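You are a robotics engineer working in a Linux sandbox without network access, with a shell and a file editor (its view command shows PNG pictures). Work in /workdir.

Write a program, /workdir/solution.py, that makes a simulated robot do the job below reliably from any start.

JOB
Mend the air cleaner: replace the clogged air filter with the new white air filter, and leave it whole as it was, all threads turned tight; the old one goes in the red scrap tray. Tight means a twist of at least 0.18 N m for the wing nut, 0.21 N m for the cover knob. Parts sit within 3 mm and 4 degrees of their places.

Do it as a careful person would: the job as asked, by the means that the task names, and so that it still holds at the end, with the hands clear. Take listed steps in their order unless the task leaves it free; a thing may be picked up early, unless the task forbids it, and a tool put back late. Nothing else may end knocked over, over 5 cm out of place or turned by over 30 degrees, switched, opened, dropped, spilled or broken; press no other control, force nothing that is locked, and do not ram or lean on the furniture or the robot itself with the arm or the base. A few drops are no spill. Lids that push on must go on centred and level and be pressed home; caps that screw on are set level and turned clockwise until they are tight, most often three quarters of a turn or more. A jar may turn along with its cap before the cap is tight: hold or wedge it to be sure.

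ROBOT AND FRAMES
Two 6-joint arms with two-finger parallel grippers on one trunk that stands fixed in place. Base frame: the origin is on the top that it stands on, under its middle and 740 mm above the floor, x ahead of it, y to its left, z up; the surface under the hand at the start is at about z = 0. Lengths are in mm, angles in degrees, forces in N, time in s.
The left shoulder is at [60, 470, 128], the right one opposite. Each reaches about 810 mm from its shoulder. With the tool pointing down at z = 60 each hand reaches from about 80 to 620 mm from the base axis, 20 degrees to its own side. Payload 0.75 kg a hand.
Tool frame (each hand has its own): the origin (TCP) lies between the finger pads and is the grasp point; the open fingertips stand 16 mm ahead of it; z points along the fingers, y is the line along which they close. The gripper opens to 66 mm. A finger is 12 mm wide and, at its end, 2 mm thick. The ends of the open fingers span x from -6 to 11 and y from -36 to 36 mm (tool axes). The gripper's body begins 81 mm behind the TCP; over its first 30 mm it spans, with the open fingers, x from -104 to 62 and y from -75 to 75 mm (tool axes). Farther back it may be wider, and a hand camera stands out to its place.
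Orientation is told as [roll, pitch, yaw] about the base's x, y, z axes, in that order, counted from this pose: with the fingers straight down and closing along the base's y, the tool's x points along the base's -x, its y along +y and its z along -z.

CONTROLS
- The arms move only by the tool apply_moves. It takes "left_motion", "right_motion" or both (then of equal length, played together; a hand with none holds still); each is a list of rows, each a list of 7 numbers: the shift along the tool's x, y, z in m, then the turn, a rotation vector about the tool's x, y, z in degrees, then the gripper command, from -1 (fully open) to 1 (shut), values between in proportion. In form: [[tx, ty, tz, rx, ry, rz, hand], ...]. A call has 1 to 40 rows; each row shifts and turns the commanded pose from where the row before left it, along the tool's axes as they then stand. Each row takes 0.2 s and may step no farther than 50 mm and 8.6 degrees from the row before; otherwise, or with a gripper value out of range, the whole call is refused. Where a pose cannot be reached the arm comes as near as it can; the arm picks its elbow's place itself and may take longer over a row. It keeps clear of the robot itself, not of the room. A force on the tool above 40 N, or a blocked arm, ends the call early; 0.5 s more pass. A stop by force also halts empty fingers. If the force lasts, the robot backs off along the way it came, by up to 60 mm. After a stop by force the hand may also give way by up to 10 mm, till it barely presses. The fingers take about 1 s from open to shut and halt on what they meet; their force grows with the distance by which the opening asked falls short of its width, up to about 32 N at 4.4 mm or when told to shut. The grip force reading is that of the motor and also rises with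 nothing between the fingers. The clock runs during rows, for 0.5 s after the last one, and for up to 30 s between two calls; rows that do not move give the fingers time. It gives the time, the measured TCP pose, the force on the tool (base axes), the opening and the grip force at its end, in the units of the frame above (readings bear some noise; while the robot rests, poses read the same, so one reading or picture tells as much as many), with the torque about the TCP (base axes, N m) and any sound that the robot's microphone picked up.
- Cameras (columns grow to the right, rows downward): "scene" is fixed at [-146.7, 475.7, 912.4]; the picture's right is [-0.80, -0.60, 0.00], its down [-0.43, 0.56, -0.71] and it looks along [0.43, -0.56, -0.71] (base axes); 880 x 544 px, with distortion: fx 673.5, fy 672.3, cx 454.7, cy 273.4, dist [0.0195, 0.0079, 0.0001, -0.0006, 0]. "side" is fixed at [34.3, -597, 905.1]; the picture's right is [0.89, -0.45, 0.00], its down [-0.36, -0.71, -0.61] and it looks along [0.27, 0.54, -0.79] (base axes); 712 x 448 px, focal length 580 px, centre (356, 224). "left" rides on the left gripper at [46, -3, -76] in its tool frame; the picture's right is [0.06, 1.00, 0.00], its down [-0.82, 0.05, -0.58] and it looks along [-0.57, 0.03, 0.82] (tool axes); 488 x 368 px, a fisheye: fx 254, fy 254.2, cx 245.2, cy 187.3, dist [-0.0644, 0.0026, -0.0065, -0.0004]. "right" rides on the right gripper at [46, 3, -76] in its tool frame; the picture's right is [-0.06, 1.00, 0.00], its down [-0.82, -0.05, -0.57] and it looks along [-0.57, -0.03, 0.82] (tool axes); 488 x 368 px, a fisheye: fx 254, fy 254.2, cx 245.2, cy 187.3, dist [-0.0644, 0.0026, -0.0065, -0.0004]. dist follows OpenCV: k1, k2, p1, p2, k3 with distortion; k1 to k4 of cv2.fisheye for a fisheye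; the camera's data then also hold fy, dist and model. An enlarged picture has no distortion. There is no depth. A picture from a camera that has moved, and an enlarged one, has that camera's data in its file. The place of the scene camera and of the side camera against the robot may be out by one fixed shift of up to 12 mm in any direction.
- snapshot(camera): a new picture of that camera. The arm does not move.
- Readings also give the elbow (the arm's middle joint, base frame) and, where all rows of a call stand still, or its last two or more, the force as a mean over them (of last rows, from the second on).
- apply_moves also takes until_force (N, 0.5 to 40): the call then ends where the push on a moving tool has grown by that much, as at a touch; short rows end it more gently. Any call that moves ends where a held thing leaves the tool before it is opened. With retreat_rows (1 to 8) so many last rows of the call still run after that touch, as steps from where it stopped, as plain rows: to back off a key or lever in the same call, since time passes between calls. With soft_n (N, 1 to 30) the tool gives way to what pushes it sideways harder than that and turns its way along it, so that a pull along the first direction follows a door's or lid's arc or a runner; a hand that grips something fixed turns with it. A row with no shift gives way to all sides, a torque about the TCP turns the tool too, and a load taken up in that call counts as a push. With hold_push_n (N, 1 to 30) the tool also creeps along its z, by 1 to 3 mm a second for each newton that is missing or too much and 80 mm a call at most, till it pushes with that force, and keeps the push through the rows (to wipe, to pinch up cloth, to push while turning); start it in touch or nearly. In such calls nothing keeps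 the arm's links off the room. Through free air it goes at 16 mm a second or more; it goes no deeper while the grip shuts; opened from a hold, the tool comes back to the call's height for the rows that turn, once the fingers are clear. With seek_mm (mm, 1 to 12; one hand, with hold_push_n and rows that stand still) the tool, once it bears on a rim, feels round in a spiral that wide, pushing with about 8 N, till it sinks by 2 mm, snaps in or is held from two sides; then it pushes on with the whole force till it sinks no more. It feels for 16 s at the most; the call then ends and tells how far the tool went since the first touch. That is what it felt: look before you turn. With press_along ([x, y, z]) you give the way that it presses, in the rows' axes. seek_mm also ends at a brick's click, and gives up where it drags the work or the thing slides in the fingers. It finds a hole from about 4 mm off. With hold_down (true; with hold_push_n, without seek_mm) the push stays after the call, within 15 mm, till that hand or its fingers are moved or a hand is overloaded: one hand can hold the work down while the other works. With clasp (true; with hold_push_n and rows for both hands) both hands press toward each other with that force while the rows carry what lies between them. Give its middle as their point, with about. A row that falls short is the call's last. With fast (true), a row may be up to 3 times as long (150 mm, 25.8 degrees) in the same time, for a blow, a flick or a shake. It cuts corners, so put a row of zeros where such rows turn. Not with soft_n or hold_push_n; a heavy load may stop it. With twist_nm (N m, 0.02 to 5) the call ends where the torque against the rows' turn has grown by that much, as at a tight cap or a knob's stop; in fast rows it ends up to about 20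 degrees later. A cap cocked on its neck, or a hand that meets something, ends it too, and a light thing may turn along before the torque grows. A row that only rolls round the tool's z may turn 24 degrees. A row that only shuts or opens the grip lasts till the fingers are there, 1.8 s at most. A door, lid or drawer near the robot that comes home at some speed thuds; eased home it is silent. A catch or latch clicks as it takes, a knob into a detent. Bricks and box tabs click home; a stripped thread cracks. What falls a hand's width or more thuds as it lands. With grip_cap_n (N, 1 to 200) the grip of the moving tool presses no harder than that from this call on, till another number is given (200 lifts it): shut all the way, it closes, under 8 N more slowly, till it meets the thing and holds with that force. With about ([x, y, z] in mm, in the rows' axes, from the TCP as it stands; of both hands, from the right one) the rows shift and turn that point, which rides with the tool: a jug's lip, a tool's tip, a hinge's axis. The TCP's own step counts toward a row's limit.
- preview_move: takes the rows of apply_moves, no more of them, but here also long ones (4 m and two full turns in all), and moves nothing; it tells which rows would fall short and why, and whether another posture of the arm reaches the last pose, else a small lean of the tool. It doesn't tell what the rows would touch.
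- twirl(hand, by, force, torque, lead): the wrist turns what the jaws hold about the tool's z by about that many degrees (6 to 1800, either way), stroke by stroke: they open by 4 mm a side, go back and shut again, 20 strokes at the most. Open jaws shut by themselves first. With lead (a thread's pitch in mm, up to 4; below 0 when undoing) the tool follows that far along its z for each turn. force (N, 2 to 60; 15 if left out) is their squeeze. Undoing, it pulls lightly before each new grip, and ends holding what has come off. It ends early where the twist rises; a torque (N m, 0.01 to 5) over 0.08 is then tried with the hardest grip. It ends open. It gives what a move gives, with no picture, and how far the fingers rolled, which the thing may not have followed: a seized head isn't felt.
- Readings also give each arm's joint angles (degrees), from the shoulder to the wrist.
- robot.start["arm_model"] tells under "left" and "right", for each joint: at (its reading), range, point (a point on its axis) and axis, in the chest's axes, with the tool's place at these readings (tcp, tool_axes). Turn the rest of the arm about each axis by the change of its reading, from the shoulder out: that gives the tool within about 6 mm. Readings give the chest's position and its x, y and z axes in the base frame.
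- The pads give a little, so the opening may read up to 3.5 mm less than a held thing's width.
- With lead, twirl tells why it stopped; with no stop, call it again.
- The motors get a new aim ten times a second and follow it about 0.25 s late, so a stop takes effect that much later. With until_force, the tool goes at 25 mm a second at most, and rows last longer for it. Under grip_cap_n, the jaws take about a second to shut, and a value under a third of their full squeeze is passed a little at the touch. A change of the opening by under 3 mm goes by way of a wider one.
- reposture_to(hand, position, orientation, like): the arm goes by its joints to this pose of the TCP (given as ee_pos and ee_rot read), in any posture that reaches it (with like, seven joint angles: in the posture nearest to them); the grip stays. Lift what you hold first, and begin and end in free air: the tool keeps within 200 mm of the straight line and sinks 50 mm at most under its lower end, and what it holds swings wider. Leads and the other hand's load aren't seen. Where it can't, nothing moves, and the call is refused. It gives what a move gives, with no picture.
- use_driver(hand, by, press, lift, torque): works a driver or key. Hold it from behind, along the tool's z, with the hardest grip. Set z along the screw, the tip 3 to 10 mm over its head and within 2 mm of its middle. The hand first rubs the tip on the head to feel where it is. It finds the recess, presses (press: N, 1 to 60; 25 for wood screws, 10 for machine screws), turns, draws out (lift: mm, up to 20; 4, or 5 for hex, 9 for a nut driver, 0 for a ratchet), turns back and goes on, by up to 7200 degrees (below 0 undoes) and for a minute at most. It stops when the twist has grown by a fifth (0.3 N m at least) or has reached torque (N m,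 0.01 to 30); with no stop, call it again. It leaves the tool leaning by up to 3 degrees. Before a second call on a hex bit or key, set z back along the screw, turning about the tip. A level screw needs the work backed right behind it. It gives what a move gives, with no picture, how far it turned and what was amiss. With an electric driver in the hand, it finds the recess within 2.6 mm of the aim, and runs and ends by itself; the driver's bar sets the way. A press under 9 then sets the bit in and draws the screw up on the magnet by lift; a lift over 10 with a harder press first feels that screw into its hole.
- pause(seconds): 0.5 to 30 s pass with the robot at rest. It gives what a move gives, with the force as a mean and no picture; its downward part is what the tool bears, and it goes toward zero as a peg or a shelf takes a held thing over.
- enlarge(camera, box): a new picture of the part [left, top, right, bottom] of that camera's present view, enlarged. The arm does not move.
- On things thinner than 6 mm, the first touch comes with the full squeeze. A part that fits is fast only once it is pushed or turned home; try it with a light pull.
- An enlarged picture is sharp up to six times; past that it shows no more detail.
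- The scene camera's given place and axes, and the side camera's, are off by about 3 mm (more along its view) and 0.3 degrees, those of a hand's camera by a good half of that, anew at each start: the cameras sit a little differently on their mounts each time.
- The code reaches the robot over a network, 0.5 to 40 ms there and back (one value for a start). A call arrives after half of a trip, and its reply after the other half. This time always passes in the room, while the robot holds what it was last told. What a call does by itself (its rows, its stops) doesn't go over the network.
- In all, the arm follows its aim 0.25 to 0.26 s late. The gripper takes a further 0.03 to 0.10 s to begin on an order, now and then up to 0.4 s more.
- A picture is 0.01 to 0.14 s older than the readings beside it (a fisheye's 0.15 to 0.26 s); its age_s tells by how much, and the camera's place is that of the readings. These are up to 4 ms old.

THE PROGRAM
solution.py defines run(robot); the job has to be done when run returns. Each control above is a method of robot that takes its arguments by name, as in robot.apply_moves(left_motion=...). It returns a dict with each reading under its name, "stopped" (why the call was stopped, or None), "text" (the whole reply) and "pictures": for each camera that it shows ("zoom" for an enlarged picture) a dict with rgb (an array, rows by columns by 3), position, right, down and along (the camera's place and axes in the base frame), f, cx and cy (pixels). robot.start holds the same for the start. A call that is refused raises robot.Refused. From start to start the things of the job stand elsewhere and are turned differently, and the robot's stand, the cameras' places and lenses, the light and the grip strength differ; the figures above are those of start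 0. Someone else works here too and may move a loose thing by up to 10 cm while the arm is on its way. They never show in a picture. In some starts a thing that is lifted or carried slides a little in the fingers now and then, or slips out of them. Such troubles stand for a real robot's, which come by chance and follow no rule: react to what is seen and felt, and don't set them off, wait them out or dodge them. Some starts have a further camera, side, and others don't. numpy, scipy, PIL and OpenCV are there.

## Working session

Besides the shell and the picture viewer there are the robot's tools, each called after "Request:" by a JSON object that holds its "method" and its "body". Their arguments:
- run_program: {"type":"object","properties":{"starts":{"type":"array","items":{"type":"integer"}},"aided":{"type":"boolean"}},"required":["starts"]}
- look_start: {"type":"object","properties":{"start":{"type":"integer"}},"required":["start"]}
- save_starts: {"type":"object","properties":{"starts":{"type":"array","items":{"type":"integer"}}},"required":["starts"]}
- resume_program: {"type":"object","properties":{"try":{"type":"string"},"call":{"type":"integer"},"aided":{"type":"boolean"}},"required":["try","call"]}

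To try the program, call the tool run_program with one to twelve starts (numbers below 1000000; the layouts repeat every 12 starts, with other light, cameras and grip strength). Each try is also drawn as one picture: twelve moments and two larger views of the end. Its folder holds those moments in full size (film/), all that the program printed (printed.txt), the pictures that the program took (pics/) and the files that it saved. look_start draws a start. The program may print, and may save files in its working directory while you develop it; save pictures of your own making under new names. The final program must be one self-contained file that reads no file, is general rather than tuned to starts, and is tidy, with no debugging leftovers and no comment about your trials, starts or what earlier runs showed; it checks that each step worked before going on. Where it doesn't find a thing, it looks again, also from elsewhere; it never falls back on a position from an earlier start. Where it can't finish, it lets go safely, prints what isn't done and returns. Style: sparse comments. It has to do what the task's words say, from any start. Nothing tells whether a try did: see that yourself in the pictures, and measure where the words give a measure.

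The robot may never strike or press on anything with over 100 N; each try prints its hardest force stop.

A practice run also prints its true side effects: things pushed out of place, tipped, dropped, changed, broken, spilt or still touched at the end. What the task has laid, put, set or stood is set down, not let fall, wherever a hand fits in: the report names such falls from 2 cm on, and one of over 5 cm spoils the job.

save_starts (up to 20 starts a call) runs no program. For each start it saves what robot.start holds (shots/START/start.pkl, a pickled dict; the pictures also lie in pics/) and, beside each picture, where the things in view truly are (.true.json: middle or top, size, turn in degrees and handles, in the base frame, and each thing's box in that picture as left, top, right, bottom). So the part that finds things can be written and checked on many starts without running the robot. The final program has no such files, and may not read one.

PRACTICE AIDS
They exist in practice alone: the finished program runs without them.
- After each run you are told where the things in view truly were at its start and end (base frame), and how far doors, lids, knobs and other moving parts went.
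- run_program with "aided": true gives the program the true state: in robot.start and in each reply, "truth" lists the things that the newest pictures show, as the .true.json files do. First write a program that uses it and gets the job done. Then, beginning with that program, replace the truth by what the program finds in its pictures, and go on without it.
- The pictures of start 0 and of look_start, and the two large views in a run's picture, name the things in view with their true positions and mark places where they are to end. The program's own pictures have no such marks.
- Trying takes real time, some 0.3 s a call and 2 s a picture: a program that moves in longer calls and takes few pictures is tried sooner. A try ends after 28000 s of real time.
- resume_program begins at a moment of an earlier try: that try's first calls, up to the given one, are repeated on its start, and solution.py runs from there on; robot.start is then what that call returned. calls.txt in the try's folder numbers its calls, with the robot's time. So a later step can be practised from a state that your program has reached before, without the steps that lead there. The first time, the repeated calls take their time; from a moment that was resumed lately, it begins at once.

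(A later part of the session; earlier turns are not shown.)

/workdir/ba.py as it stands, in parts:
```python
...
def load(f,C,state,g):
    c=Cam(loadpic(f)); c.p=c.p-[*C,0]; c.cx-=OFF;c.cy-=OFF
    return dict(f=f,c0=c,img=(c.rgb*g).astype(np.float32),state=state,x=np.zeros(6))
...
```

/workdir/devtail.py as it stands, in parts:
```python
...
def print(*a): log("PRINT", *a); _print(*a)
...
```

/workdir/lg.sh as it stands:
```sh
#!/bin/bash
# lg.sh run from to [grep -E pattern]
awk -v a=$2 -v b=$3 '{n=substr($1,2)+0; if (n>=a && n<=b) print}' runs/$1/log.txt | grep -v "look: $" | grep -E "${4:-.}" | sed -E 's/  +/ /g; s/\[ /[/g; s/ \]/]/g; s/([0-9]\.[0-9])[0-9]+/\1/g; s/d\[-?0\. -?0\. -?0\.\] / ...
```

```bash
cd /workdir && W=200 ./lg.sh 017_start11 0 2000 "PRINT|NOTE|> |force|STOP" | grep -v "until_force\|twist_nm" | head -90
```

```text
[2 0] > find new filter
[4 0] > find scrap tray
[26 21] > remove cover knob
[26 21] > take_off cover knob
[32 26] > undo right cover knob 7.1
[112 155] > set_down right 
[124 172] > remove cover
[124 172] > take_off cover
[139 192] > set_down right 
[152 210] > remove wing nut
[152 210] > take_off wing nut
[158 216] > undo right wing nut 6.5
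[295 408] > set_down right 
[308 427] > remove filter plate
[308 427] > take_off filter plate
[323 445] > set_down right 
[336 463] > scrap clogged filter
[336 463] > take_off clogged filter
[353 487] > fetch left clogged filter
[353 487] > set_down right 
[355 489] r 7 d[-153.1 60.9 9.9] r-1 p[266.5,-5.0,272.4] q6 -16.0 F[4.8,10.0,6.7] T1 w52.8 STOP7 the force on the tool passed its limit at 40 N (the readings are from after the stop) (hand on the othe
[355 489] PRINT Trying again: the right hand was stopped
[355 489] > scrap clogged filter
[355 489] > fetch left clogged filter
[355 489] > set_down right 
[356 491] PRINT Trying again: the right hand was stopped
[356 491] > scrap clogged filter
[356 491] > fetch left clogged filter
[356 491] > set_down right 
[369 510] > pick_up left clogged filter
[369 510] > sight left clogged filter
[369 510] > retreat right
[387 534] > sight left scrap tray
[393 543] > set_down left 
[408 565] > sight left clogged filter
[415 573] > sight left scrap tray
[421 578] > install new filter
[421 578] > fetch right new filter
[421 578] > pick_up left new filter
[421 578] > sight left new filter
[434 597] PRINT Trying again: the fingers did not get round the new filter
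[434 597] > install new filter
[434 597] > fetch right new filter
[434 597] > pick_up left new filter
[434 597] > sight left new filter
[446 612] > set_down left 
[461 634] > pick_up right new filter
[461 634] > sight right new filter
[461 634] > retreat left
[467 642] r 7 d[-158.0 128.6 76.4] r-15 p[237.7,-56.9,294.9] q6 -0.4 F[3.6,7.1,5.5] T-12 w66.0 STOP5 the force on the tool passed its limit at 40 N (the readings are from after the stop) (hand on the 
[467 642] PRINT Trying again: the right hand was stopped
[467 642] > install new filter
[467 642] > fetch right new filter
[467 642] > pick_up right new filter
[467 642] > sight right new filter
[468 643] r 5 d[-95.9 76.6 70.1] r-10 p[263.0,-8.3,286.2] q6 8.1 F[5.2,10.8,6.0] T-3 w66.0 STOP5 the force on the tool passed its limit at 40 N (the readings are from after the stop) (hand on the othe
[468 643] PRINT Trying again: the right hand was stopped
[468 643] > install new filter
[468 643] > fetch right new filter
[468 643] > pick_up right new filter
[468 643] > sight right new filter
[469 645] r 4 d[-28.3 88.8 71.8] r-19 p[281.9,18.0,268.4] q6 10.5 F[6.6,15.5,7.3] T-3 w66.0 STOP4 the force on the tool passed its limit at 40 N (the readings are from after the stop) (hand on the oth
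[469 645] PRINT Trying again: the right hand was stopped
[469 645] > install new filter
[469 645] > fetch right new filter
[469 645] > pick_up right new filter
[469 645] > sight right new filter
[471 647] PRINT Trying again: the right hand was stopped
[471 647] > install new filter
[471 647] > fetch right new filter
[471 647] > pick_up right new filter
[471 647] > sight right new filter
[484 665] > put_on new filter
[508 697] PRINT new filter: 1.1 mm off its seat
[508 697] > install filter plate
[508 697] > fetch right filter plate
[508 697] > pick_up right filter plate
[508 697] > sight right filter plate
[523 717] > put_on filter plate
[560 764] PRINT filter plate: 0.9 mm off its seat
[560 764] > install wing nut
[560 764] > fetch right wing nut
[560 764] > pick_up right wing nut
[560 764] > sight right wing nut
[574 782] > put_on wing nut
[736 1009] PRINT wing nut: 0.4 mm off its seat,tight at 0.3 N m
[736 1009] > install cover
[736 1009] > fetch right cover
[736 1009] > pick_up right cover
[736 1009] > sight right cover
```

```bash
cd /workdir && W=200 ./lg.sh 017_start7 100 150 | head -90
```

```text
[100 141] l 4 d[-0.0 0.0 -10.] {'until_force': 8} p[261.5,21.8,190.8] q6 98.2 F[-2.4,6.9,-4.3] T1 w26.5 
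[100 141] feel: False z 194.6 foot 178.2
[101 142] l 2 d[-0.1 0.0 -12.3] p[260.8,22.5,207.7] q6 98.2 F[-3.7,10.5,-4.7] T-3 w26.5 
[101 142] free_place: [390. 180. 0.]
[101 142] > set_down left 
[102 143] l 3 d[-0.1 2.5 -52.7] p[259.8,23.0,262.0] q6 98.2 F[-4.8,11.4,-6.1] T-2 w26.5 
[103 145] l 5 r101 p[260.2,21.2,260.3] q6 -2.8 F[0.9,-3.0,2.3] T2 w26.5 
[104 147] l 8 d[68.5 186.1 1.0] r-24 p[384.8,176.9,257.3] q6 -2.8 F[9.6,-8.4,4.9] T7 w26.5 
[105 149] l 6 d[-2.8 0.6 144.9] p[383.0,179.3,122.2] q6 -3.0 F[0.8,-1.9,3.7] T0 w26.5 
[106 152] l 14 d[-1.1 0.2 60.5] {'until_force': 8} p[384.3,178.3,60.4] q6 -3.1 F[0.6,-1.3,3.0] T0 w26.5 
[106 152] feel: False z 64.2 foot 47.8
[108 153] look: in hand [-0.8 -1.1 16.4] tilt [0.7 1.4] yaw 59.6 q87/89 TRUE [382.0,178.0] foot 45.0 yaw 16.0 tilt 1
[109 155] l 5 d[-0.3 -0.3 22.9] r1 p[384.9,178.1,37.4] q6 -3.2 F[1.0,-1.0,2.5] T2 w26.5 
[109 155] approach: miss [-0.4 1.0 -2.7 1.1 0.1 -0.0] lag [-2.8 1.9 -7. 0.5 0.2 -0.1]
[110 157] l 12 d[-1.4 -0.3 49.9] {'until_force': 5.0} p[383.6,179.7,15.4] q6 -3.0 F[-3.3,3.5,0.3] T-1 w26.5 STOP8 the force on the tool changed by as much as was asked
[111 158] l 7 d[-0.8 -0.2 27.9] {'until_force': 5.0} p[384.5,178.6,15.2] q6 -3.0 F[0.7,-0.1,1.3] T-7 w26.5 STOP3 the force on the tool changed by as much as was asked
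[111 158] feel: True z 19.0 foot 2.6
[112 159] l 1 p[381.6,178.8,15.5] q6 -3.1 F[-2.7,2.6,-0.2] T0 w43.5 
[113 160] l 5 d[1.2 0.3 -43.9] p[378.6,181.6,49.8] q6 -3.0 F[0.7,0.1,-4.3] T7 w43.5 
[113 160] > remove cover
[113 160] > take_off cover
[114 162] l 6 d[15.5 -0.5 -190.6] p[374.7,182.8,251.1] q6 -3.0 F[-6.9,5.9,-5.2] T-4 w65.6 
[115 164] l 5 r-114 p[374.7,183.0,251.6] q6 110.5 F[-3.5,4.3,-2.5] T0 w65.6 
[116 165] l 6 d[197.4 15.5 -4.5] r24 p[257.2,22.4,249.1] q6 110.8 F[-4.7,11.3,-7.5] T-2 w65.6 
[117 166] l 2 d[1.3 -1.0 60.9] p[259.7,19.3,181.1] q6 110.8 F[5.7,-13.0,2.7] T-1 w65.6 
[119 167] observe: err [6.6 -0.2 3.9 -1.3 0.5 0.1] q87/137
[119 167] inspect: cover [0.2 0.3 72.4] tilt [-0.0 -0.1] yaw 0.1 q87/239 TRUE [260.0,20.0] foot 72.0 yaw -90.0 tilt 0
[120 169] l 5 d[-1.8 -0.0 17.6] p[262.3,21.9,164.9] q6 110.7 F[4.5,-10.8,2.2] T-1 w65.6 
[121 171] l 6 d[-0.7 0.6 -13.6] p[261.9,22.4,177.3] q6 111.1 F[5.4,-12.8,2.6] T-2 w65.6 
[122 172] l 5 d[-0.3 -0.4 -1.2] p[263.0,23.1,177.8] q6 110.3 F[6.0,-11.3,3.7] T0 w65.6 
[123 174] l 5 d[1.0 -0.1 -0.8] p[262.1,22.0,180.6] q6 110.7 F[4.6,-10.7,3.1] T3 w65.6 
[123 174] approach: miss [0.3 0.2 -2.0 0.0 0.1 0.0] lag [-2.4 1.5 6.7 -1.2 -0.0 0.0]
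[124 176] l 6 d[0.2 0.2 22.] {'until_force': 8} p[261.9,21.4,159.5] q6 110.8 F[3.8,-10.4,2.9] T-5 w65.6 
[125 176] l 2 d[0.0 0.0 0.9] {'until_force': 8} p[261.9,21.5,158.5] q6 110.8 F[4.6,-9.6,2.2] T1 w65.6 
[125 176] feel: False z 162.4
[126 178] l 1 p[261.9,21.4,156.6] q6 110.8 F[4.3,-11.7,2.6] T-3 w49.5 
[127 179] l 1 d[-0.0 -0.0 -4.] p[261.5,22.1,156.7] q6 110.8 F[-0.1,-1.1,-3.3] T1 w49.5 
[128 180] l 4 d[-0.0 -0.0 -10.] {'until_force': 8} p[260.8,22.4,165.8] q6 110.8 F[0.2,1.7,-5.4] T-1 w49.5 
[129 181] l 2 d[-0.0 -0.0 -0.9] {'until_force': 8} p[260.9,22.2,166.8] q6 110.8 F[-0.4,0.4,-4.5] T-1 w49.5 
[129 181] feel: False z 170.7 foot 82.7
[130 183] l 11 d[-0.9 -1. -107.8] p[261.9,19.8,251.6] q6 110.7 F[5.8,-14.7,6.6] T2 w0.0 STOP10 the held thing left the tool
[130 183] PRINT Trying again: the cover slipped
[132 187] l 1 p[260.7,20.7,251.4] q6 110.7 F[-2.5,5.4,-3.6] T0 w65.6 
[133 188] l 3 d[-0.6 0.1 -24.9] p[259.6,24.0,286.5] q6 110.5 F[-2.1,6.5,-3.3] T-4 w65.6 
[133 188] > locate left cover
[134 190] l 3 d[2.5 3.9 73.7] p[258.4,24.8,204.0] q6 110.9 F[5.2,-13.3,4.0] T-2 w65.6 
[136 191] observe: err [6.5 -0.0 4.2 -1.2 0.6 0.2] q75/116
[136 191] inspect: cover [3.4 -7.8 88.8] tilt [-4.9 9.7] yaw 0.0 q88/252 TRUE [260.0,19.0] foot 78.0 yaw -89.0 tilt 11
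[136 191] > remove cover
[136 191] > take_off cover
[137 191] l 1 d[0.0 -0.2 0.3] p[258.2,25.0,204.0] q6 110.9 F[0.4,0.0,-1.5] T1 w65.6 
[139 192] observe: err [6.4 0.1 4.1 -1.3 0.5 0.1] q83/104
[139 192] inspect: cover [3.4 -7.8 88.8] tilt [-5.0 9.7] yaw 0.3 q87/251 TRUE [260.0,19.0] foot 78.0 yaw -89.0 tilt 11
[140 194] l 5 d[1.1 -8.1 1.0] p[263.8,18.5,212.5] q6 110.7 F[2.0,-3.5,3.7] T-1 w65.6 
[141 196] l 5 d[2.5 -5.2 17.7] p[266.1,12.2,195.2] q6 110.7 F[2.8,-4.4,3.7] T-4 w65.6 
[142 197] l 5 d[-0.6 1.2 0.4] p[264.7,13.4,191.7] q6 110.8 F[3.9,-5.9,3.3] T-2 w65.6 
[143 199] l 5 d[-1. -0.3 -3.0] p[266.4,13.3,195.5] q6 111.1 F[3.7,-6.5,4.5] T-4 w65.6 
[143 199] approach: miss [-0.6 0.3 -0.7 -0.1 -0.0 -0.3] lag [-0.4 -1.3 -9.0 1.0 0.2 -0.1]
[144 200] l 6 d[0.7 -0.5 20.7] {'until_force': 8} p[265.9,14.2,185.1] q6 111.2 F[-1.9,6.9,-2.7] T1 w65.5 STOP4 the force on the tool changed by as much as was asked
[145 201] l 4 d[0.3 -0.2 10.3] {'until_force': 8} p[264.7,14.8,184.9] q6 111.2 F[-3.3,8.7,-3.9] T-4 w65.5 STOP3 the force on the tool changed by as much as was asked
[145 201] feel: True z 189.0
[146 203] l 4 d[-1.0 0.8 -29.9] p[265.0,16.4,216.2] q6 111.1 F[-4.6,10.9,-5.7] T-3 w65.6 
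[146 203] PRINT Trying again: the fingers did not get round the cover
[146 203] > remove cover
[146 203] > take_off cover
[147 203] l 1 d[0.0 7.8 28.0] r1 p[260.2,18.4,182.6] q6 110.9 F[5.2,-12.0,4.1] T3 w65.6 
[149 204] observe: err [6.6 -0.0 4.1 -1.3 0.5 0.1] q74/83
[149 204] inspect: cover [7.3 -5. 89.] tilt [-9.5 9.3] yaw 2.3 q84/261 TRUE [260.0,22.0] foot 76.0 yaw -88.0 tilt 13
[150 206] l 5 d[-3.6 -8.1 0.9] r-2 p[268.9,16.8,192.5] q6 112.4 F[0.8,-2.6,3.3] T-2 w65.6 
```

```bash
cd /workdir && grep -E "^\[(34[5-9]|35[0-9]|36[0-9]) " runs/017_start11/log.txt | cut -c1-330; cat runs/017_start11/printed.txt | tail -20; ls runs/017_start11 runs/017_start11/film
```

```text
[345 475]       r 5 rows d[ 1.66 -1.41 -4.8 ] r0  p[266.5, -80.5, 139.3] q6 -28.4 F[2.5, 6.0, 1.0] T-2 w65.8  
[345 475]   approach: miss [-1.39  0.62  1.88  0.46 -0.27 -0.02] lag [-0.57 -7.61  0.45 -0.56  0.79 -0.45]
[346 477]       r 7 rows d[-1.38  0.09 26.08] r0 {'until_force': 8} p[266.6, -80.4, 119.7] q6 -28.4 F[-0.5, 0.9, 4.1] T2 w65.8  
[347 478]       r 3 rows d[-0.35  0.02  6.51] r0 {'until_force': 8} p[266.9, -80.1, 113.1] q6 -28.4 F[1.4, 1.3, 2.6] T3 w65.8  
[347 478]   feel: False z 116.7
[348 480]       r 1 rows d[0. 0. 0.] r0  p[265.4, -79.4, 112.8] q6 -28.2 F[-2.1, -2.1, 4.4] T-4 w52.8  
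[349 480]       r 1 rows d[ 0.21 -0.01 -3.99] r0  p[265.2, -79.9, 112.8] q6 -28.4 F[-2.3, -3.4, -0.2] T0 w52.8  
[350 482]       r 4 rows d[ 0.53 -0.03 -9.99] r0 {'until_force': 8} p[264.3, -80.3, 116.7] q6 -28.4 F[-1.5, 0.0, -5.2] T-3 w52.8  
[351 483]       r 3 rows d[ 0.32 -0.02 -6.09] r0 {'until_force': 8} p[264.1, -81.9, 119.4] q6 -28.4 F[0.8, 2.9, -4.1] T1 w52.8  
[352 484]       r 2 rows d[ 0.18 -0.01 -3.4 ] r0 {'until_force': 8} p[263.5, -82.9, 122.1] q6 -28.4 F[0.1, 0.2, -4.3] T4 w52.8  
[352 484]   feel: False z 125.7 foot 82.1
[353 487]       r 11 rows d[   5.74   -0.38 -108.2 ] r0  p[263.5, -83.5, 228.3] q6 -28.8 F[0.6, 0.1, -4.2] T-1 w52.8  
[353 487] > fetch left clogged filter
[353 487]   free_place: [200.  70.   0.]
[353 487] > set_down right 
[354 488]       r 2 rows d[  4.7    3.05 -31.7 ] r0  p[260.3, -89.2, 266.9] q6 -28.8 F[-2.8, -4.7, -5.0] T-1 w52.8  
[355 489]       r 7 rows d[-153.14   60.94    9.96] r-1  p[266.5, -5.0, 272.4] q6 -16.0 F[4.8, 10.0, 6.7] T1 w52.8 stopped in row 7 (right hand): the force on the tool passed its limit at 40 N (the readings are from after the stop) (hand on the other arm); the commanded pose is now the measured one 
[355 489] PRINT Trying again: the right hand was stopped
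[355 489] > scrap clogged filter
[355 489] > fetch left clogged filter
[355 489]   free_place: [200.  70.   0.]
[355 489] > set_down right 
[356 491]       r 5 rows d[-55.69  75.36  36.31] r-10  p[275.9, 23.6, 267.4] q6 -10.8 F[4.8, 9.7, 8.1] T-2 w52.8 stopped in row 5 (right hand): the arm was blocked (hand on the other arm); the commanded pose is now the measured one 
[356 491] PRINT Trying again: the right hand was stopped
[356 491] > scrap clogged filter
[356 491] > fetch left clogged filter
[356 491]   free_place: [200.  70.   0.]
[356 491] > set_down right 
[357 493]       r 5 rows d[-18.1   85.42  58.37] r-15  p[197.8, 57.5, 210.4] q6 -17.8 F[-3.5, -13.3, -7.3] T-5 w52.8  
[358 494]       r 3 rows d[ 3.5   1.39 66.81] r-0  p[197.3, 57.3, 146.0] q6 -17.8 F[-2.0, -6.3, -2.6] T0 w52.8  
[359 497]       r 13 rows d[-2.03 -0.38 55.4 ] r0 {'until_force': 8} p[198.1, 60.6, 92.6] q6 -17.7 F[0.5, 0.9, 2.9] T-1 w52.8  
[360 498]       r 2 rows d[-0.07 -0.01  2.03] r0 {'until_force': 8} p[198.1, 59.9, 89.7] q6 -17.6 F[1.0, 2.6, 2.2] T0 w52.8  
[360 498]   feel: False z 93.3 foot 49.7
[362 499]   look: in hand [-0.25  2.85 43.49] tilt [ 0.55 -0.96] yaw -90.9 q61/167 view 362 (wide) TRUE [193.0, 59.0] foot 49.0 yaw -88.0 tilt 2
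[363 501]       r 5 rows d[-0.92  1.43 21.14] r1  p[193.7, 60.7, 70.0] q6 -16.0 F[0.3, 1.7, 2.2] T-1 w52.8  
[364 503]       r 5 rows d[-7.94 -2.99  7.69] r0  p[196.6, 67.9, 61.9] q6 -15.4 F[-0.2, 2.3, 2.6] T-3 w52.8  
[364 503]   approach: miss [ 0.13  0.38  0.02 -0.1   0.09  0.04] lag [ 2.58  0.34 -7.6  -0.44  0.27 -0.85]
[365 505]       r 12 rows d[-2.9  1.4 49.9] r0 {'until_force': 5.0} p[196.7, 68.5, 41.5] q6 -15.1 F[-3.2, -13.5, -0.8] T1 w52.8 stopped in row 7 (right hand): the force on the tool changed by as much as was asked; the commanded pose now lies on the row's line, as far along as the tool got 
[366 506]       r 7 rows d[-1.72  0.83 29.54] r0 {'until_force': 5.0} p[196.9, 69.3, 39.3] q6 -15.2 F[1.2, 3.0, 0.5] T4 w52.8 stopped in row 3 (right hand): the force on the tool changed by as much as was asked; the commanded pose now lies on the row's line, as far along as the tool got 
[367 507]       r 7 rows d[-1.59  0.77 27.34] r0 {'until_force': 5.0} p[197.0, 67.6, 39.5] q6 -15.2 F[-0.2, 0.0, 1.2] T-1 w52.8 stopped in row 2 (right hand): the force on the tool changed by as much as was asked; the commanded pose now lies on the row's line, as far along as the tool got 
[367 507]   feel: True z 43.1 foot -0.4
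[368 508]       r 1 rows d[0. 0. 0.] r0  p[197.1, 67.3, 40.8] q6 -15.2 F[-2.9, -10.7, -0.7] T3 w66.0  
[369 510]       r 6 rows d[  2.96  -1.43 -50.89] r0  p[196.3, 64.9, 78.5] q6 -15.7 F[-0.4, 0.0, -4.2] T-1 w66.0  
[369 510] > pick_up left clogged filter
[369 510] > sight left clogged filter
[369 510] > retreat right
Trying again: the right hand was stopped
Trying again: the right hand was stopped
Trying again: the fingers did not get round the new filter
Trying again: the right hand was stopped
Trying again: the right hand was stopped
Trying again: the right hand was stopped
Trying again: the right hand was stopped
new filter: 1.1 mm off its seat
filter plate: 0.9 mm off its seat
wing nut: 0.4 mm off its seat, tight at 0.37 N m
cover: 0.3 mm off its seat
cover knob: 0.9 mm off its seat, tight at 0.39 N m
calls 962 t 1326.3 cpu 20
runs/017_start11:
calls.txt
film
film.png
fits
log.txt
pics
printed.txt
solution.py
states

runs/017_start11/film:
00_0s.png
01_30s.png
02_79s.png
03_128s.png
04_204s.png
05_318s.png
06_487s.png
07_600s.png
08_738s.png
09_909s.png
10_1116s.png
11_1326s.png
```

View /workdir/runs/017_start11/film.png

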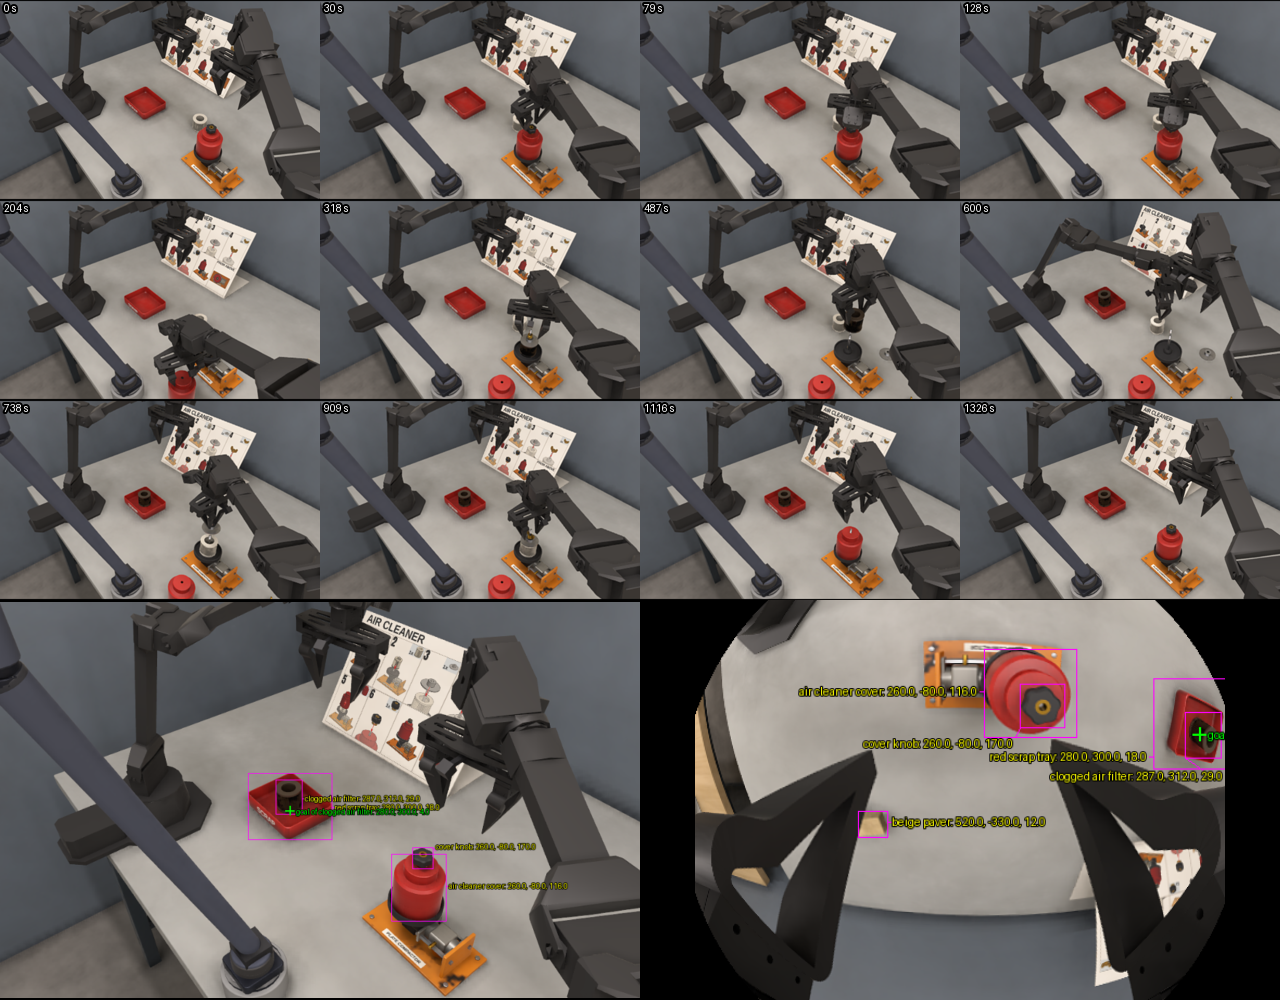

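```bash
cd /workdir && ls shots | head -30; python3 -c "
import pickle,glob,json,numpy as np
for s in range(20):
    d=pickle.load(open(f'shots/{s}/start.pkl','rb'))
    print(s, d['left_ee_pos'], d['left_ee_rot'], d['right_ee_pos'], d['right_ee_rot'], d['chest position'], np.round(d['arm_model']['left']['point'][1]), np.round(d['arm_model']['right']['point'][1]), list(d['pictures']))
"
```

```text
0
1
10
11
12
13
14
15
16
17
18
19
2
3
4
5
6
7
8
9
0 [300.6, 470.6, 327.8] [0.1, 0.6, 0.0] [328.5, -459.6, 332.1] [-0.1, 0.6, 0.0] [0.1, -0.1, 127.8] [ 60. 470.   0.] [  60. -470.    0.] ['scene', 'right', 'left', 'side']
1 [264.9, 116.3, 330.5] [0.6, 0.4, -0.2] [300.6, -470.4, 325.2] [0.0, 0.6, 0.1] [0.2, -0.1, 127.8] [ 60. 470.   0.] [  60. -470.    0.] ['scene', 'right', 'left', 'side']
2 [300.2, 469.9, 326.9] [0.1, 0.7, -0.3] [323.6, -368.3, 332.0] [-0.1, 0.7, 0.0] [-0.1, 0.0, 128.1] [ 60. 470.   0.] [  60. -470.    0.] ['scene', 'right', 'left', 'side']
3 [292.3, 199.6, 330.8] [0.7, 0.5, -0.1] [300.7, -470.1, 325.2] [-0.1, 0.6, 0.2] [0.0, 0.1, 128.0] [ 60. 470.   0.] [  60. -470.    0.] ['scene', 'right', 'left', 'side']
4 [301.0, 470.4, 328.5] [-0.1, 0.6, 0.0] [319.3, -332.0, 331.7] [-0.4, 0.6, 0.0] [0.1, 0.1, 128.2] [ 60. 470.   0.] [  60. -470.    0.] ['scene', 'right', 'left', 'side']
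5 [300.4, 469.5, 327.3] [0.1, 0.7, 0.0] [336.4, -404.4, 332.2] [-0.3, 0.6, 0.2] [-0.0, 0.1, 127.9] [ 60. 470.   0.] [  60. -470.    0.] ['scene', 'right', 'left', 'side']
6 [313.8, 275.8, 331.6] [0.3, 0.6, -0.2] [300.7, -469.8, 325.1] [0.0, 0.7, -0.1] [-0.0, -0.2, 128.1] [ 60. 470.   0.] [  60. -470.    0.] ['scene', 'right', 'left', 'side']
7 [304.5, 287.1, 331.0] [0.5, 0.6, -0.1] [300.1, -470.3, 324.8] [-0.2, 0.7, 0.0] [0.0, 0.2, 128.0] [ 60. 470.   0.] [  60. -470.    0.] ['scene', 'right', 'left', 'side']
8 [300.7, 470.5, 327.4] [-0.1, 0.6, 0.0] [282.5, -308.6, 331.7] [-0.5, 0.5, 0.1] [-0.0, 0.0, 128.0] [ 60. 470.   0.] [  60. -470.    0.] ['scene', 'right', 'left', 'side']
9 [300.6, 470.2, 327.7] [-0.1, 0.6, -0.1] [312.9, -357.5, 331.8] [-0.3, 0.6, 0.1] [-0.1, 0.1, 127.9] [ 60. 470.   0.] [  60. -470.    0.] ['scene', 'right', 'left', 'side']
10 [311.8, 279.3, 331.1] [0.6, 0.5, -0.2] [300.6, -470.1, 325.1] [-0.1, 0.7, -0.1] [0.2, -0.1, 127.9] [ 60. 470.   0.] [  60. -470.    0.] ['scene', 'right', 'left', 'side']
11 [265.9, 112.2, 330.4] [0.7, 0.5, -0.2] [257.7, -130.1, 330.4] [-0.7, 0.5, 0.3] [-0.1, -0.1, 128.0] [ 60. 470.   0.] [  60. -470.    0.] ['scene', 'right', 'left', 'side']
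12 [300.7, 470.7, 327.5] [0.1, 0.6, 0.0] [345.8, -406.9, 331.9] [-0.2, 0.7, 0.1] [0.1, 0.1, 128.0] [ 60. 470.   0.] [  60. -470.    0.] ['scene', 'right', 'left', 'side']
13 [258.9, 128.8, 331.0] [0.7, 0.4, -0.2] [300.7, -470.5, 325.6] [0.0, 0.6, 0.1] [-0.0, -0.2, 128.0] [ 60. 470.   0.] [  60. -470.    0.] ['scene', 'right', 'left', 'side']
14 [300.2, 469.7, 326.6] [0.1, 0.7, -0.3] [280.9, -309.4, 331.6] [-0.4, 0.6, 0.2] [0.1, -0.1, 127.9] [ 60. 470.   0.] [  60. -470.    0.] ['scene', 'right', 'left', 'side']
15 [273.1, 225.5, 331.4] [0.7, 0.3, -0.1] [301.0, -470.1, 325.3] [-0.1, 0.6, 0.2] [-0.1, -0.0, 128.0] [ 60. 470.   0.] [  60. -470.    0.] ['scene', 'right', 'left', 'side']
16 [300.8, 470.6, 328.7] [0.0, 0.7, 0.0] [303.7, -356.4, 332.5] [-0.3, 0.4, 0.0] [0.1, 0.2, 128.1] [ 60. 470.   0.] [  60. -470.    0.] ['scene', 'right', 'left', 'side']
17 [300.6, 469.7, 327.1] [0.1, 0.7, 0.0] [297.0, -390.3, 331.8] [-0.3, 0.7, 0.1] [0.2, -0.0, 128.0] [ 60. 470.   0.] [  60. -470.    0.] ['scene', 'right', 'left', 'side']
18 [324.1, 302.4, 331.7] [0.3, 0.6, -0.2] [300.6, -469.8, 325.0] [0.0, 0.7, -0.1] [0.1, 0.0, 128.2] [ 60. 470.   0.] [  60. -470.    0.] ['scene', 'right', 'left', 'side']
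19 [270.4, 228.6, 331.1] [0.6, 0.5, -0.1] [300.5, -470.3, 324.8] [-0.2, 0.7, 0.0] [-0.1, -0.0, 127.9] [ 60. 470.   0.] [  60. -470.    0.] ['scene', 'right', 'left', 'side']
```

```bash
cd /workdir && W=220 ./lg.sh 017_start11 421 447; python3 - <<'E'
import json,glob
for s in range(12):
    names={}
    for f in glob.glob(f'/workdir/shots/{s}/pics/*.true.json'):
        d=json.load(open(f))
        things=d if isinstance(d,list) else d.get('things',d)
        for t in things: names[t['name']]=t
    print(s,[(n,t.get('centre') or t.get('top'),t.get('size'),t.get('yaw')) for n,t in names.items() if not any(k in n for k in ('filter','nut','knob','cover'))])
E
```

```text
[421 578] spot: scrap tray [283.1 304.9 0.5] tilt [0.0 -1.7] yaw -5.0 q100/164 TRUE [280.0,300.0] foot 0.0 yaw -90.0 tilt 0
[421 578] > install new filter
[421 578] > fetch right new filter
[421 578] > pick_up left new filter
[421 578] > sight left new filter
[422 580] l 3 d[-4.0 1.9 -83.5] p[275.9,304.7,175.1] q6 -146.6 F[1.0,0.1,-3.9] T1 w66.0 
[423 581] l 6 r-137 p[277.0,304.7,177.9] q6 -9.5 F[-0.3,1.1,-3.2] T3 w66.0 
[424 583] l 8 d[-251.0 -69.8 -2.6] r9 p[383.9,67.6,186.4] q6 -4.2 F[-7.1,8.8,-5.3] T-3 w66.0 
[425 585] l 3 d[-1.8 2.7 84.9] p[386.5,63.6,107.7] q6 -4.3 F[0.8,-1.1,2.0] T4 w66.0 
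[426 586] l 5 d[-0.3 0.5 16.4] {'until_force': 8} p[387.1,63.0,89.1] q6 -4.3 F[0.4,-0.8,3.2] T6 w66.0 
[426 586] feel: False z 89.1
[428 587] spot: new filter [369.1 64.3 -0.9] tilt [-0.7 -0.5] yaw 1.2 q63/139 (wide) TRUE [367.0,60.0] foot 0.0 yaw 100.0 tilt 0
[429 589] l 5 d[3.5 -0.1 28.5] r3 p[388.2,67.0,65.4] q6 -7.8 F[1.4,-2.5,12.9] T-11 w66.0 
[430 591] l 6 d[4.6 -18.0 -4.9] p[374.1,65.0,65.5] q6 -6.0 F[5.8,-4.9,9.8] T-5 w65.8 
[431 592] l 5 d[-0.1 -4.7 -5.3] r1 p[365.5,60.2,67.2] q6 -5.9 F[3.2,-3.5,2.8] T4 w66.0 
[432 594] l 6 d[0.1 5.1 -4.0] p[369.4,64.2,65.8] q6 -6.0 F[6.1,-7.8,2.8] T-3 w66.0 
[432 594] approach: miss [0.8 -1.5 5.2 -0.5 -0.3 -0.0] lag [-60.8 -59.6 -5.0 -0.6 2.0 -3.4]
[433 595] l 6 d[-0.4 0.8 22.7] {'until_force': 8} p[368.9,63.8,65.8] q6 -5.9 F[-2.9,2.8,-0.7] T1 w66.0 STOP4 the force on the tool changed by as much as was asked
[433 595] feel: True z 65.8
[434 597] l 4 d[0.5 -1.1 -29.9] p[366.3,65.5,82.2] q6 -5.9 F[1.6,-0.7,-4.6] T-2 w66.0 
[434 597] PRINT Trying again: the fingers did not get round the new filter
[434 597] > install new filter
[434 597] > fetch right new filter
[434 597] > pick_up left new filter
[434 597] > sight left new filter
[435 597] l 1 d[-1.7 -0.1 -3.0] p[367.4,63.6,87.7] q6 -5.8 F[-0.8,1.8,-3.7] T-1 w66.0 
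[437 599] spot: new filter [354. 61.2 -0.7] tilt [-1.2 -0.6] yaw 1.1 q63/131 (wide) TRUE [351.0,57.0] foot 0.0 yaw 99.0 tilt 0
[438 600] l 1 r-16 p[367.2,62.7,88.6] q6 10.4 F[2.5,-5.0,-2.2] T-4 w66.0 
[439 601] l 5 d[7.7 -11.6 27.7] r2 p[355.6,58.8,66.7] q6 10.5 F[3.6,-4.5,0.1] T2 w66.0 
[440 603] l 5 d[1.0 0.4 -4.6] p[355.8,58.9,71.3] q6 10.0 F[6.0,-7.9,0.7] T-2 w66.0 
[441 604] l 5 d[0.8 0.3 0.0] p[355.5,60.5,70.9] q6 10.0 F[6.0,-8.1,0.1] T1 w66.0 
[442 606] l 5 d[-0.4 -0.5 -0.3] p[355.6,60.4,73.6] q6 10.5 F[5.4,-7.7,0.9] T-2 w66.0 
[442 606] approach: miss [-0.1 -0.5 -2.3 -0.0 -0.0 -0.2] lag [-61.5 -58.9 -2.4 -0.9 1.9 -3.3]
[443 608] l 8 d[-0.4 1.0 30.2] {'until_force': 8} p[356.6,58.5,52.8] q6 10.5 F[0.9,0.1,3.3] T0 w66.0 
[444 609] l 3 d[-0.1 0.3 9.5] {'until_force': 8} p[356.7,58.4,43.2] q6 10.5 F[1.0,-0.7,2.8] T-2 w66.0 
[444 609] feel: False z 43.2
[445 611] l 1 p[356.3,57.8,42.7] q6 10.3 F[1.1,-1.5,7.6] T1 w51.4 
[446 612] l 3 d[0.2 -0.7 -19.9] p[353.8,61.6,47.2] q6 10.3 F[-1.5,2.3,-3.8] T2 w51.4 
[446 612] free_place: [200. 70. 0.]
[446 612] > set_down left 
[447 613] l 5 d[4.1 -4.6 -115.0] p[350.6,61.4,157.9] q6 10.6 F[0.7,-1.4,-4.2] T1 w51.4 
0 [('red scrap tray', [280.0, 100.0, 4.0], [140.0, 110.0], -90.0), ('beige paver', [520.0, -530.0, 12.0], [82.0, 40.0, 24.0], -82.0)]
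1 [('red scrap tray', [180.0, 300.0, 18.0], [150.0, 120.0, 35.0], -90.0), ('leaflet', [396.0, 327.0, 133.0], [420.0, 193.0, 265.0], -99.0), ('beige paver', [420.0, -330.0, 12.0], [82.0, 40.0, 24.0], -82.0)]
2 [('red scrap tray', [30.0, 250.0, 4.0], [140.0, 110.0], -90.0), ('leaflet', [380.0, 286.0, 133.0], [420.0, 193.0, 265.0], -80.0), ('beige paver', [270.0, -380.0, 12.0], [82.0, 40.0, 24.0], -82.0)]
3 [('red scrap tray', [231.0, 233.0, 18.0], [150.0, 120.0, 35.0], -127.0), ('beige paver', [420.0, -230.0, 12.0], [82.0, 40.0, 24.0], -82.0), ('leaflet', [537.0, 439.0, 133.0], [420.0, 193.0, 265.0], -79.0)]
4 [('red scrap tray', [280.0, 100.0, 4.0], [140.0, 110.0], -90.0), ('beige paver', [520.0, -530.0, 12.0], [82.0, 40.0, 24.0], -82.0)]
5 [('red scrap tray', [30.0, 200.0, 4.0], [140.0, 110.0], -90.0), ('leaflet', [361.0, 276.0, 133.0], [420.0, 193.0, 265.0], -71.0), ('beige paver', [270.0, -430.0, 12.0], [82.0, 40.0, 24.0], -82.0)]
6 [('red scrap tray', [280.0, 400.0, 18.0], [150.0, 120.0, 35.0], -90.0), ('leaflet', [535.0, 420.0, 133.0], [420.0, 193.0, 265.0], -84.0)]
7 [('red scrap tray', [280.0, 400.0, 18.0], [150.0, 120.0, 35.0], -90.0), ('leaflet', [652.0, 398.0, 133.0], [420.0, 193.0, 265.0], -104.0), ('beige paver', [520.0, -230.0, 12.0], [82.0, 40.0, 24.0], -82.0)]
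8 [('red scrap tray', [80.0, 200.0, 4.0], [140.0, 110.0], -90.0), ('beige paver', [320.0, -430.0, 12.0], [82.0, 40.0, 24.0], -82.0), ('leaflet', [325.0, 172.0, 133.0], [420.0, 193.0, 265.0], -97.0)]
9 [('red scrap tray', [130.0, 200.0, 4.0], [140.0, 110.0], -90.0), ('leaflet', [367.0, 328.0, 133.0], [420.0, 193.0, 265.0], -75.0), ('beige paver', [370.0, -430.0, 12.0], [82.0, 40.0, 24.0], -82.0)]
10 [('red scrap tray', [280.0, 400.0, 18.0], [150.0, 120.0, 35.0], -90.0), ('leaflet', [582.0, 396.0, 133.0], [420.0, 193.0, 265.0], -103.0), ('beige paver', [520.0, -230.0, 12.0], [82.0, 40.0, 24.0], -82.0)]
11 [('red scrap tray', [280.0, 300.0, 18.0], [150.0, 120.0, 35.0], -90.0)]
```

```bash
cd /workdir && python3 - <<'E'
import pickle,glob
last=None
for f in sorted(glob.glob('/workdir/runs/017_start1/fits/*.pkl')):
    t=pickle.load(open(f,'rb'))['truth'].get('leaflet')
    if t:
        k=(t['centre'],t['yaw'])
        if k!=last: print(f[-8:],k,t.get('tilt'))
        last=k
E
W=200 ./lg.sh 017_start1 0 2000 "PRINT|NOTE|> " | head -70
```

```text
0002.pkl ([396.0, 327.0, 133.0], -99.0) 0
0465.pkl ([404.0, 338.0, 133.0], -98.0) 0
[2 0] > find new filter
[4 0] > find scrap tray
[25 22] > remove cover knob
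[25 22] > take_off cover knob
[31 27] > undo right cover knob 7.1
[113 152] > set_down right 
[127 171] > remove cover
[127 171] > take_off cover
[141 189] > set_down right 
[154 206] > remove wing nut
[154 206] > take_off wing nut
[159 211] > undo right wing nut 6.4
[283 379] > set_down right 
[296 398] > remove filter plate
[296 398] > take_off filter plate
[314 420] > set_down right 
[327 439] > scrap clogged filter
[327 439] > take_off clogged filter
[344 462] > fetch left clogged filter
[344 462] > set_down right 
[361 484] > pick_up left clogged filter
[361 484] > sight left clogged filter
[361 484] > retreat right
[379 510] > sight left scrap tray
[385 519] > set_down left 
[398 538] > sight left clogged filter
[401 540] > sight left scrap tray
[407 546] > install new filter
[407 546] > fetch right new filter
[407 546] > pick_up left new filter
[407 546] > sight left new filter
[420 564] > set_down left 
[440 592] > pick_up right new filter
[440 592] > sight right new filter
[440 592] > retreat left
[460 618] > put_on new filter
[490 657] PRINT new filter: 1.1 mm off its seat
[490 657] > install filter plate
[490 657] > fetch right filter plate
[490 657] > pick_up right filter plate
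[490 657] > sight right filter plate
[506 678] > put_on filter plate
[524 701] PRINT filter plate: 1.1 mm off its seat
[524 701] > install wing nut
[524 701] > fetch right wing nut
[524 701] > pick_up right wing nut
[524 701] > sight right wing nut
[535 716] > put_on wing nut
[698 940] PRINT wing nut: 0.4 mm off its seat,tight at 0.3 N m
[698 940] > install cover
[698 940] > fetch right cover
[698 940] > pick_up right cover
[698 940] > sight right cover
[710 955] > put_on cover
[740 990] PRINT cover: 1.0 mm off its seat
[740 990] > install cover knob
[740 990] > fetch right cover knob
[740 990] > pick_up right cover knob
[740 990] > sight right cover knob
[752 1006] > put_on cover knob
[859 1175] PRINT cover knob: 1.0 mm off its seat,tight at 0.4 N m
[859 1175] > withdraw
[859 1175] > retreat left
[859 1175] > retreat right
[864 1181] > retreat right
```

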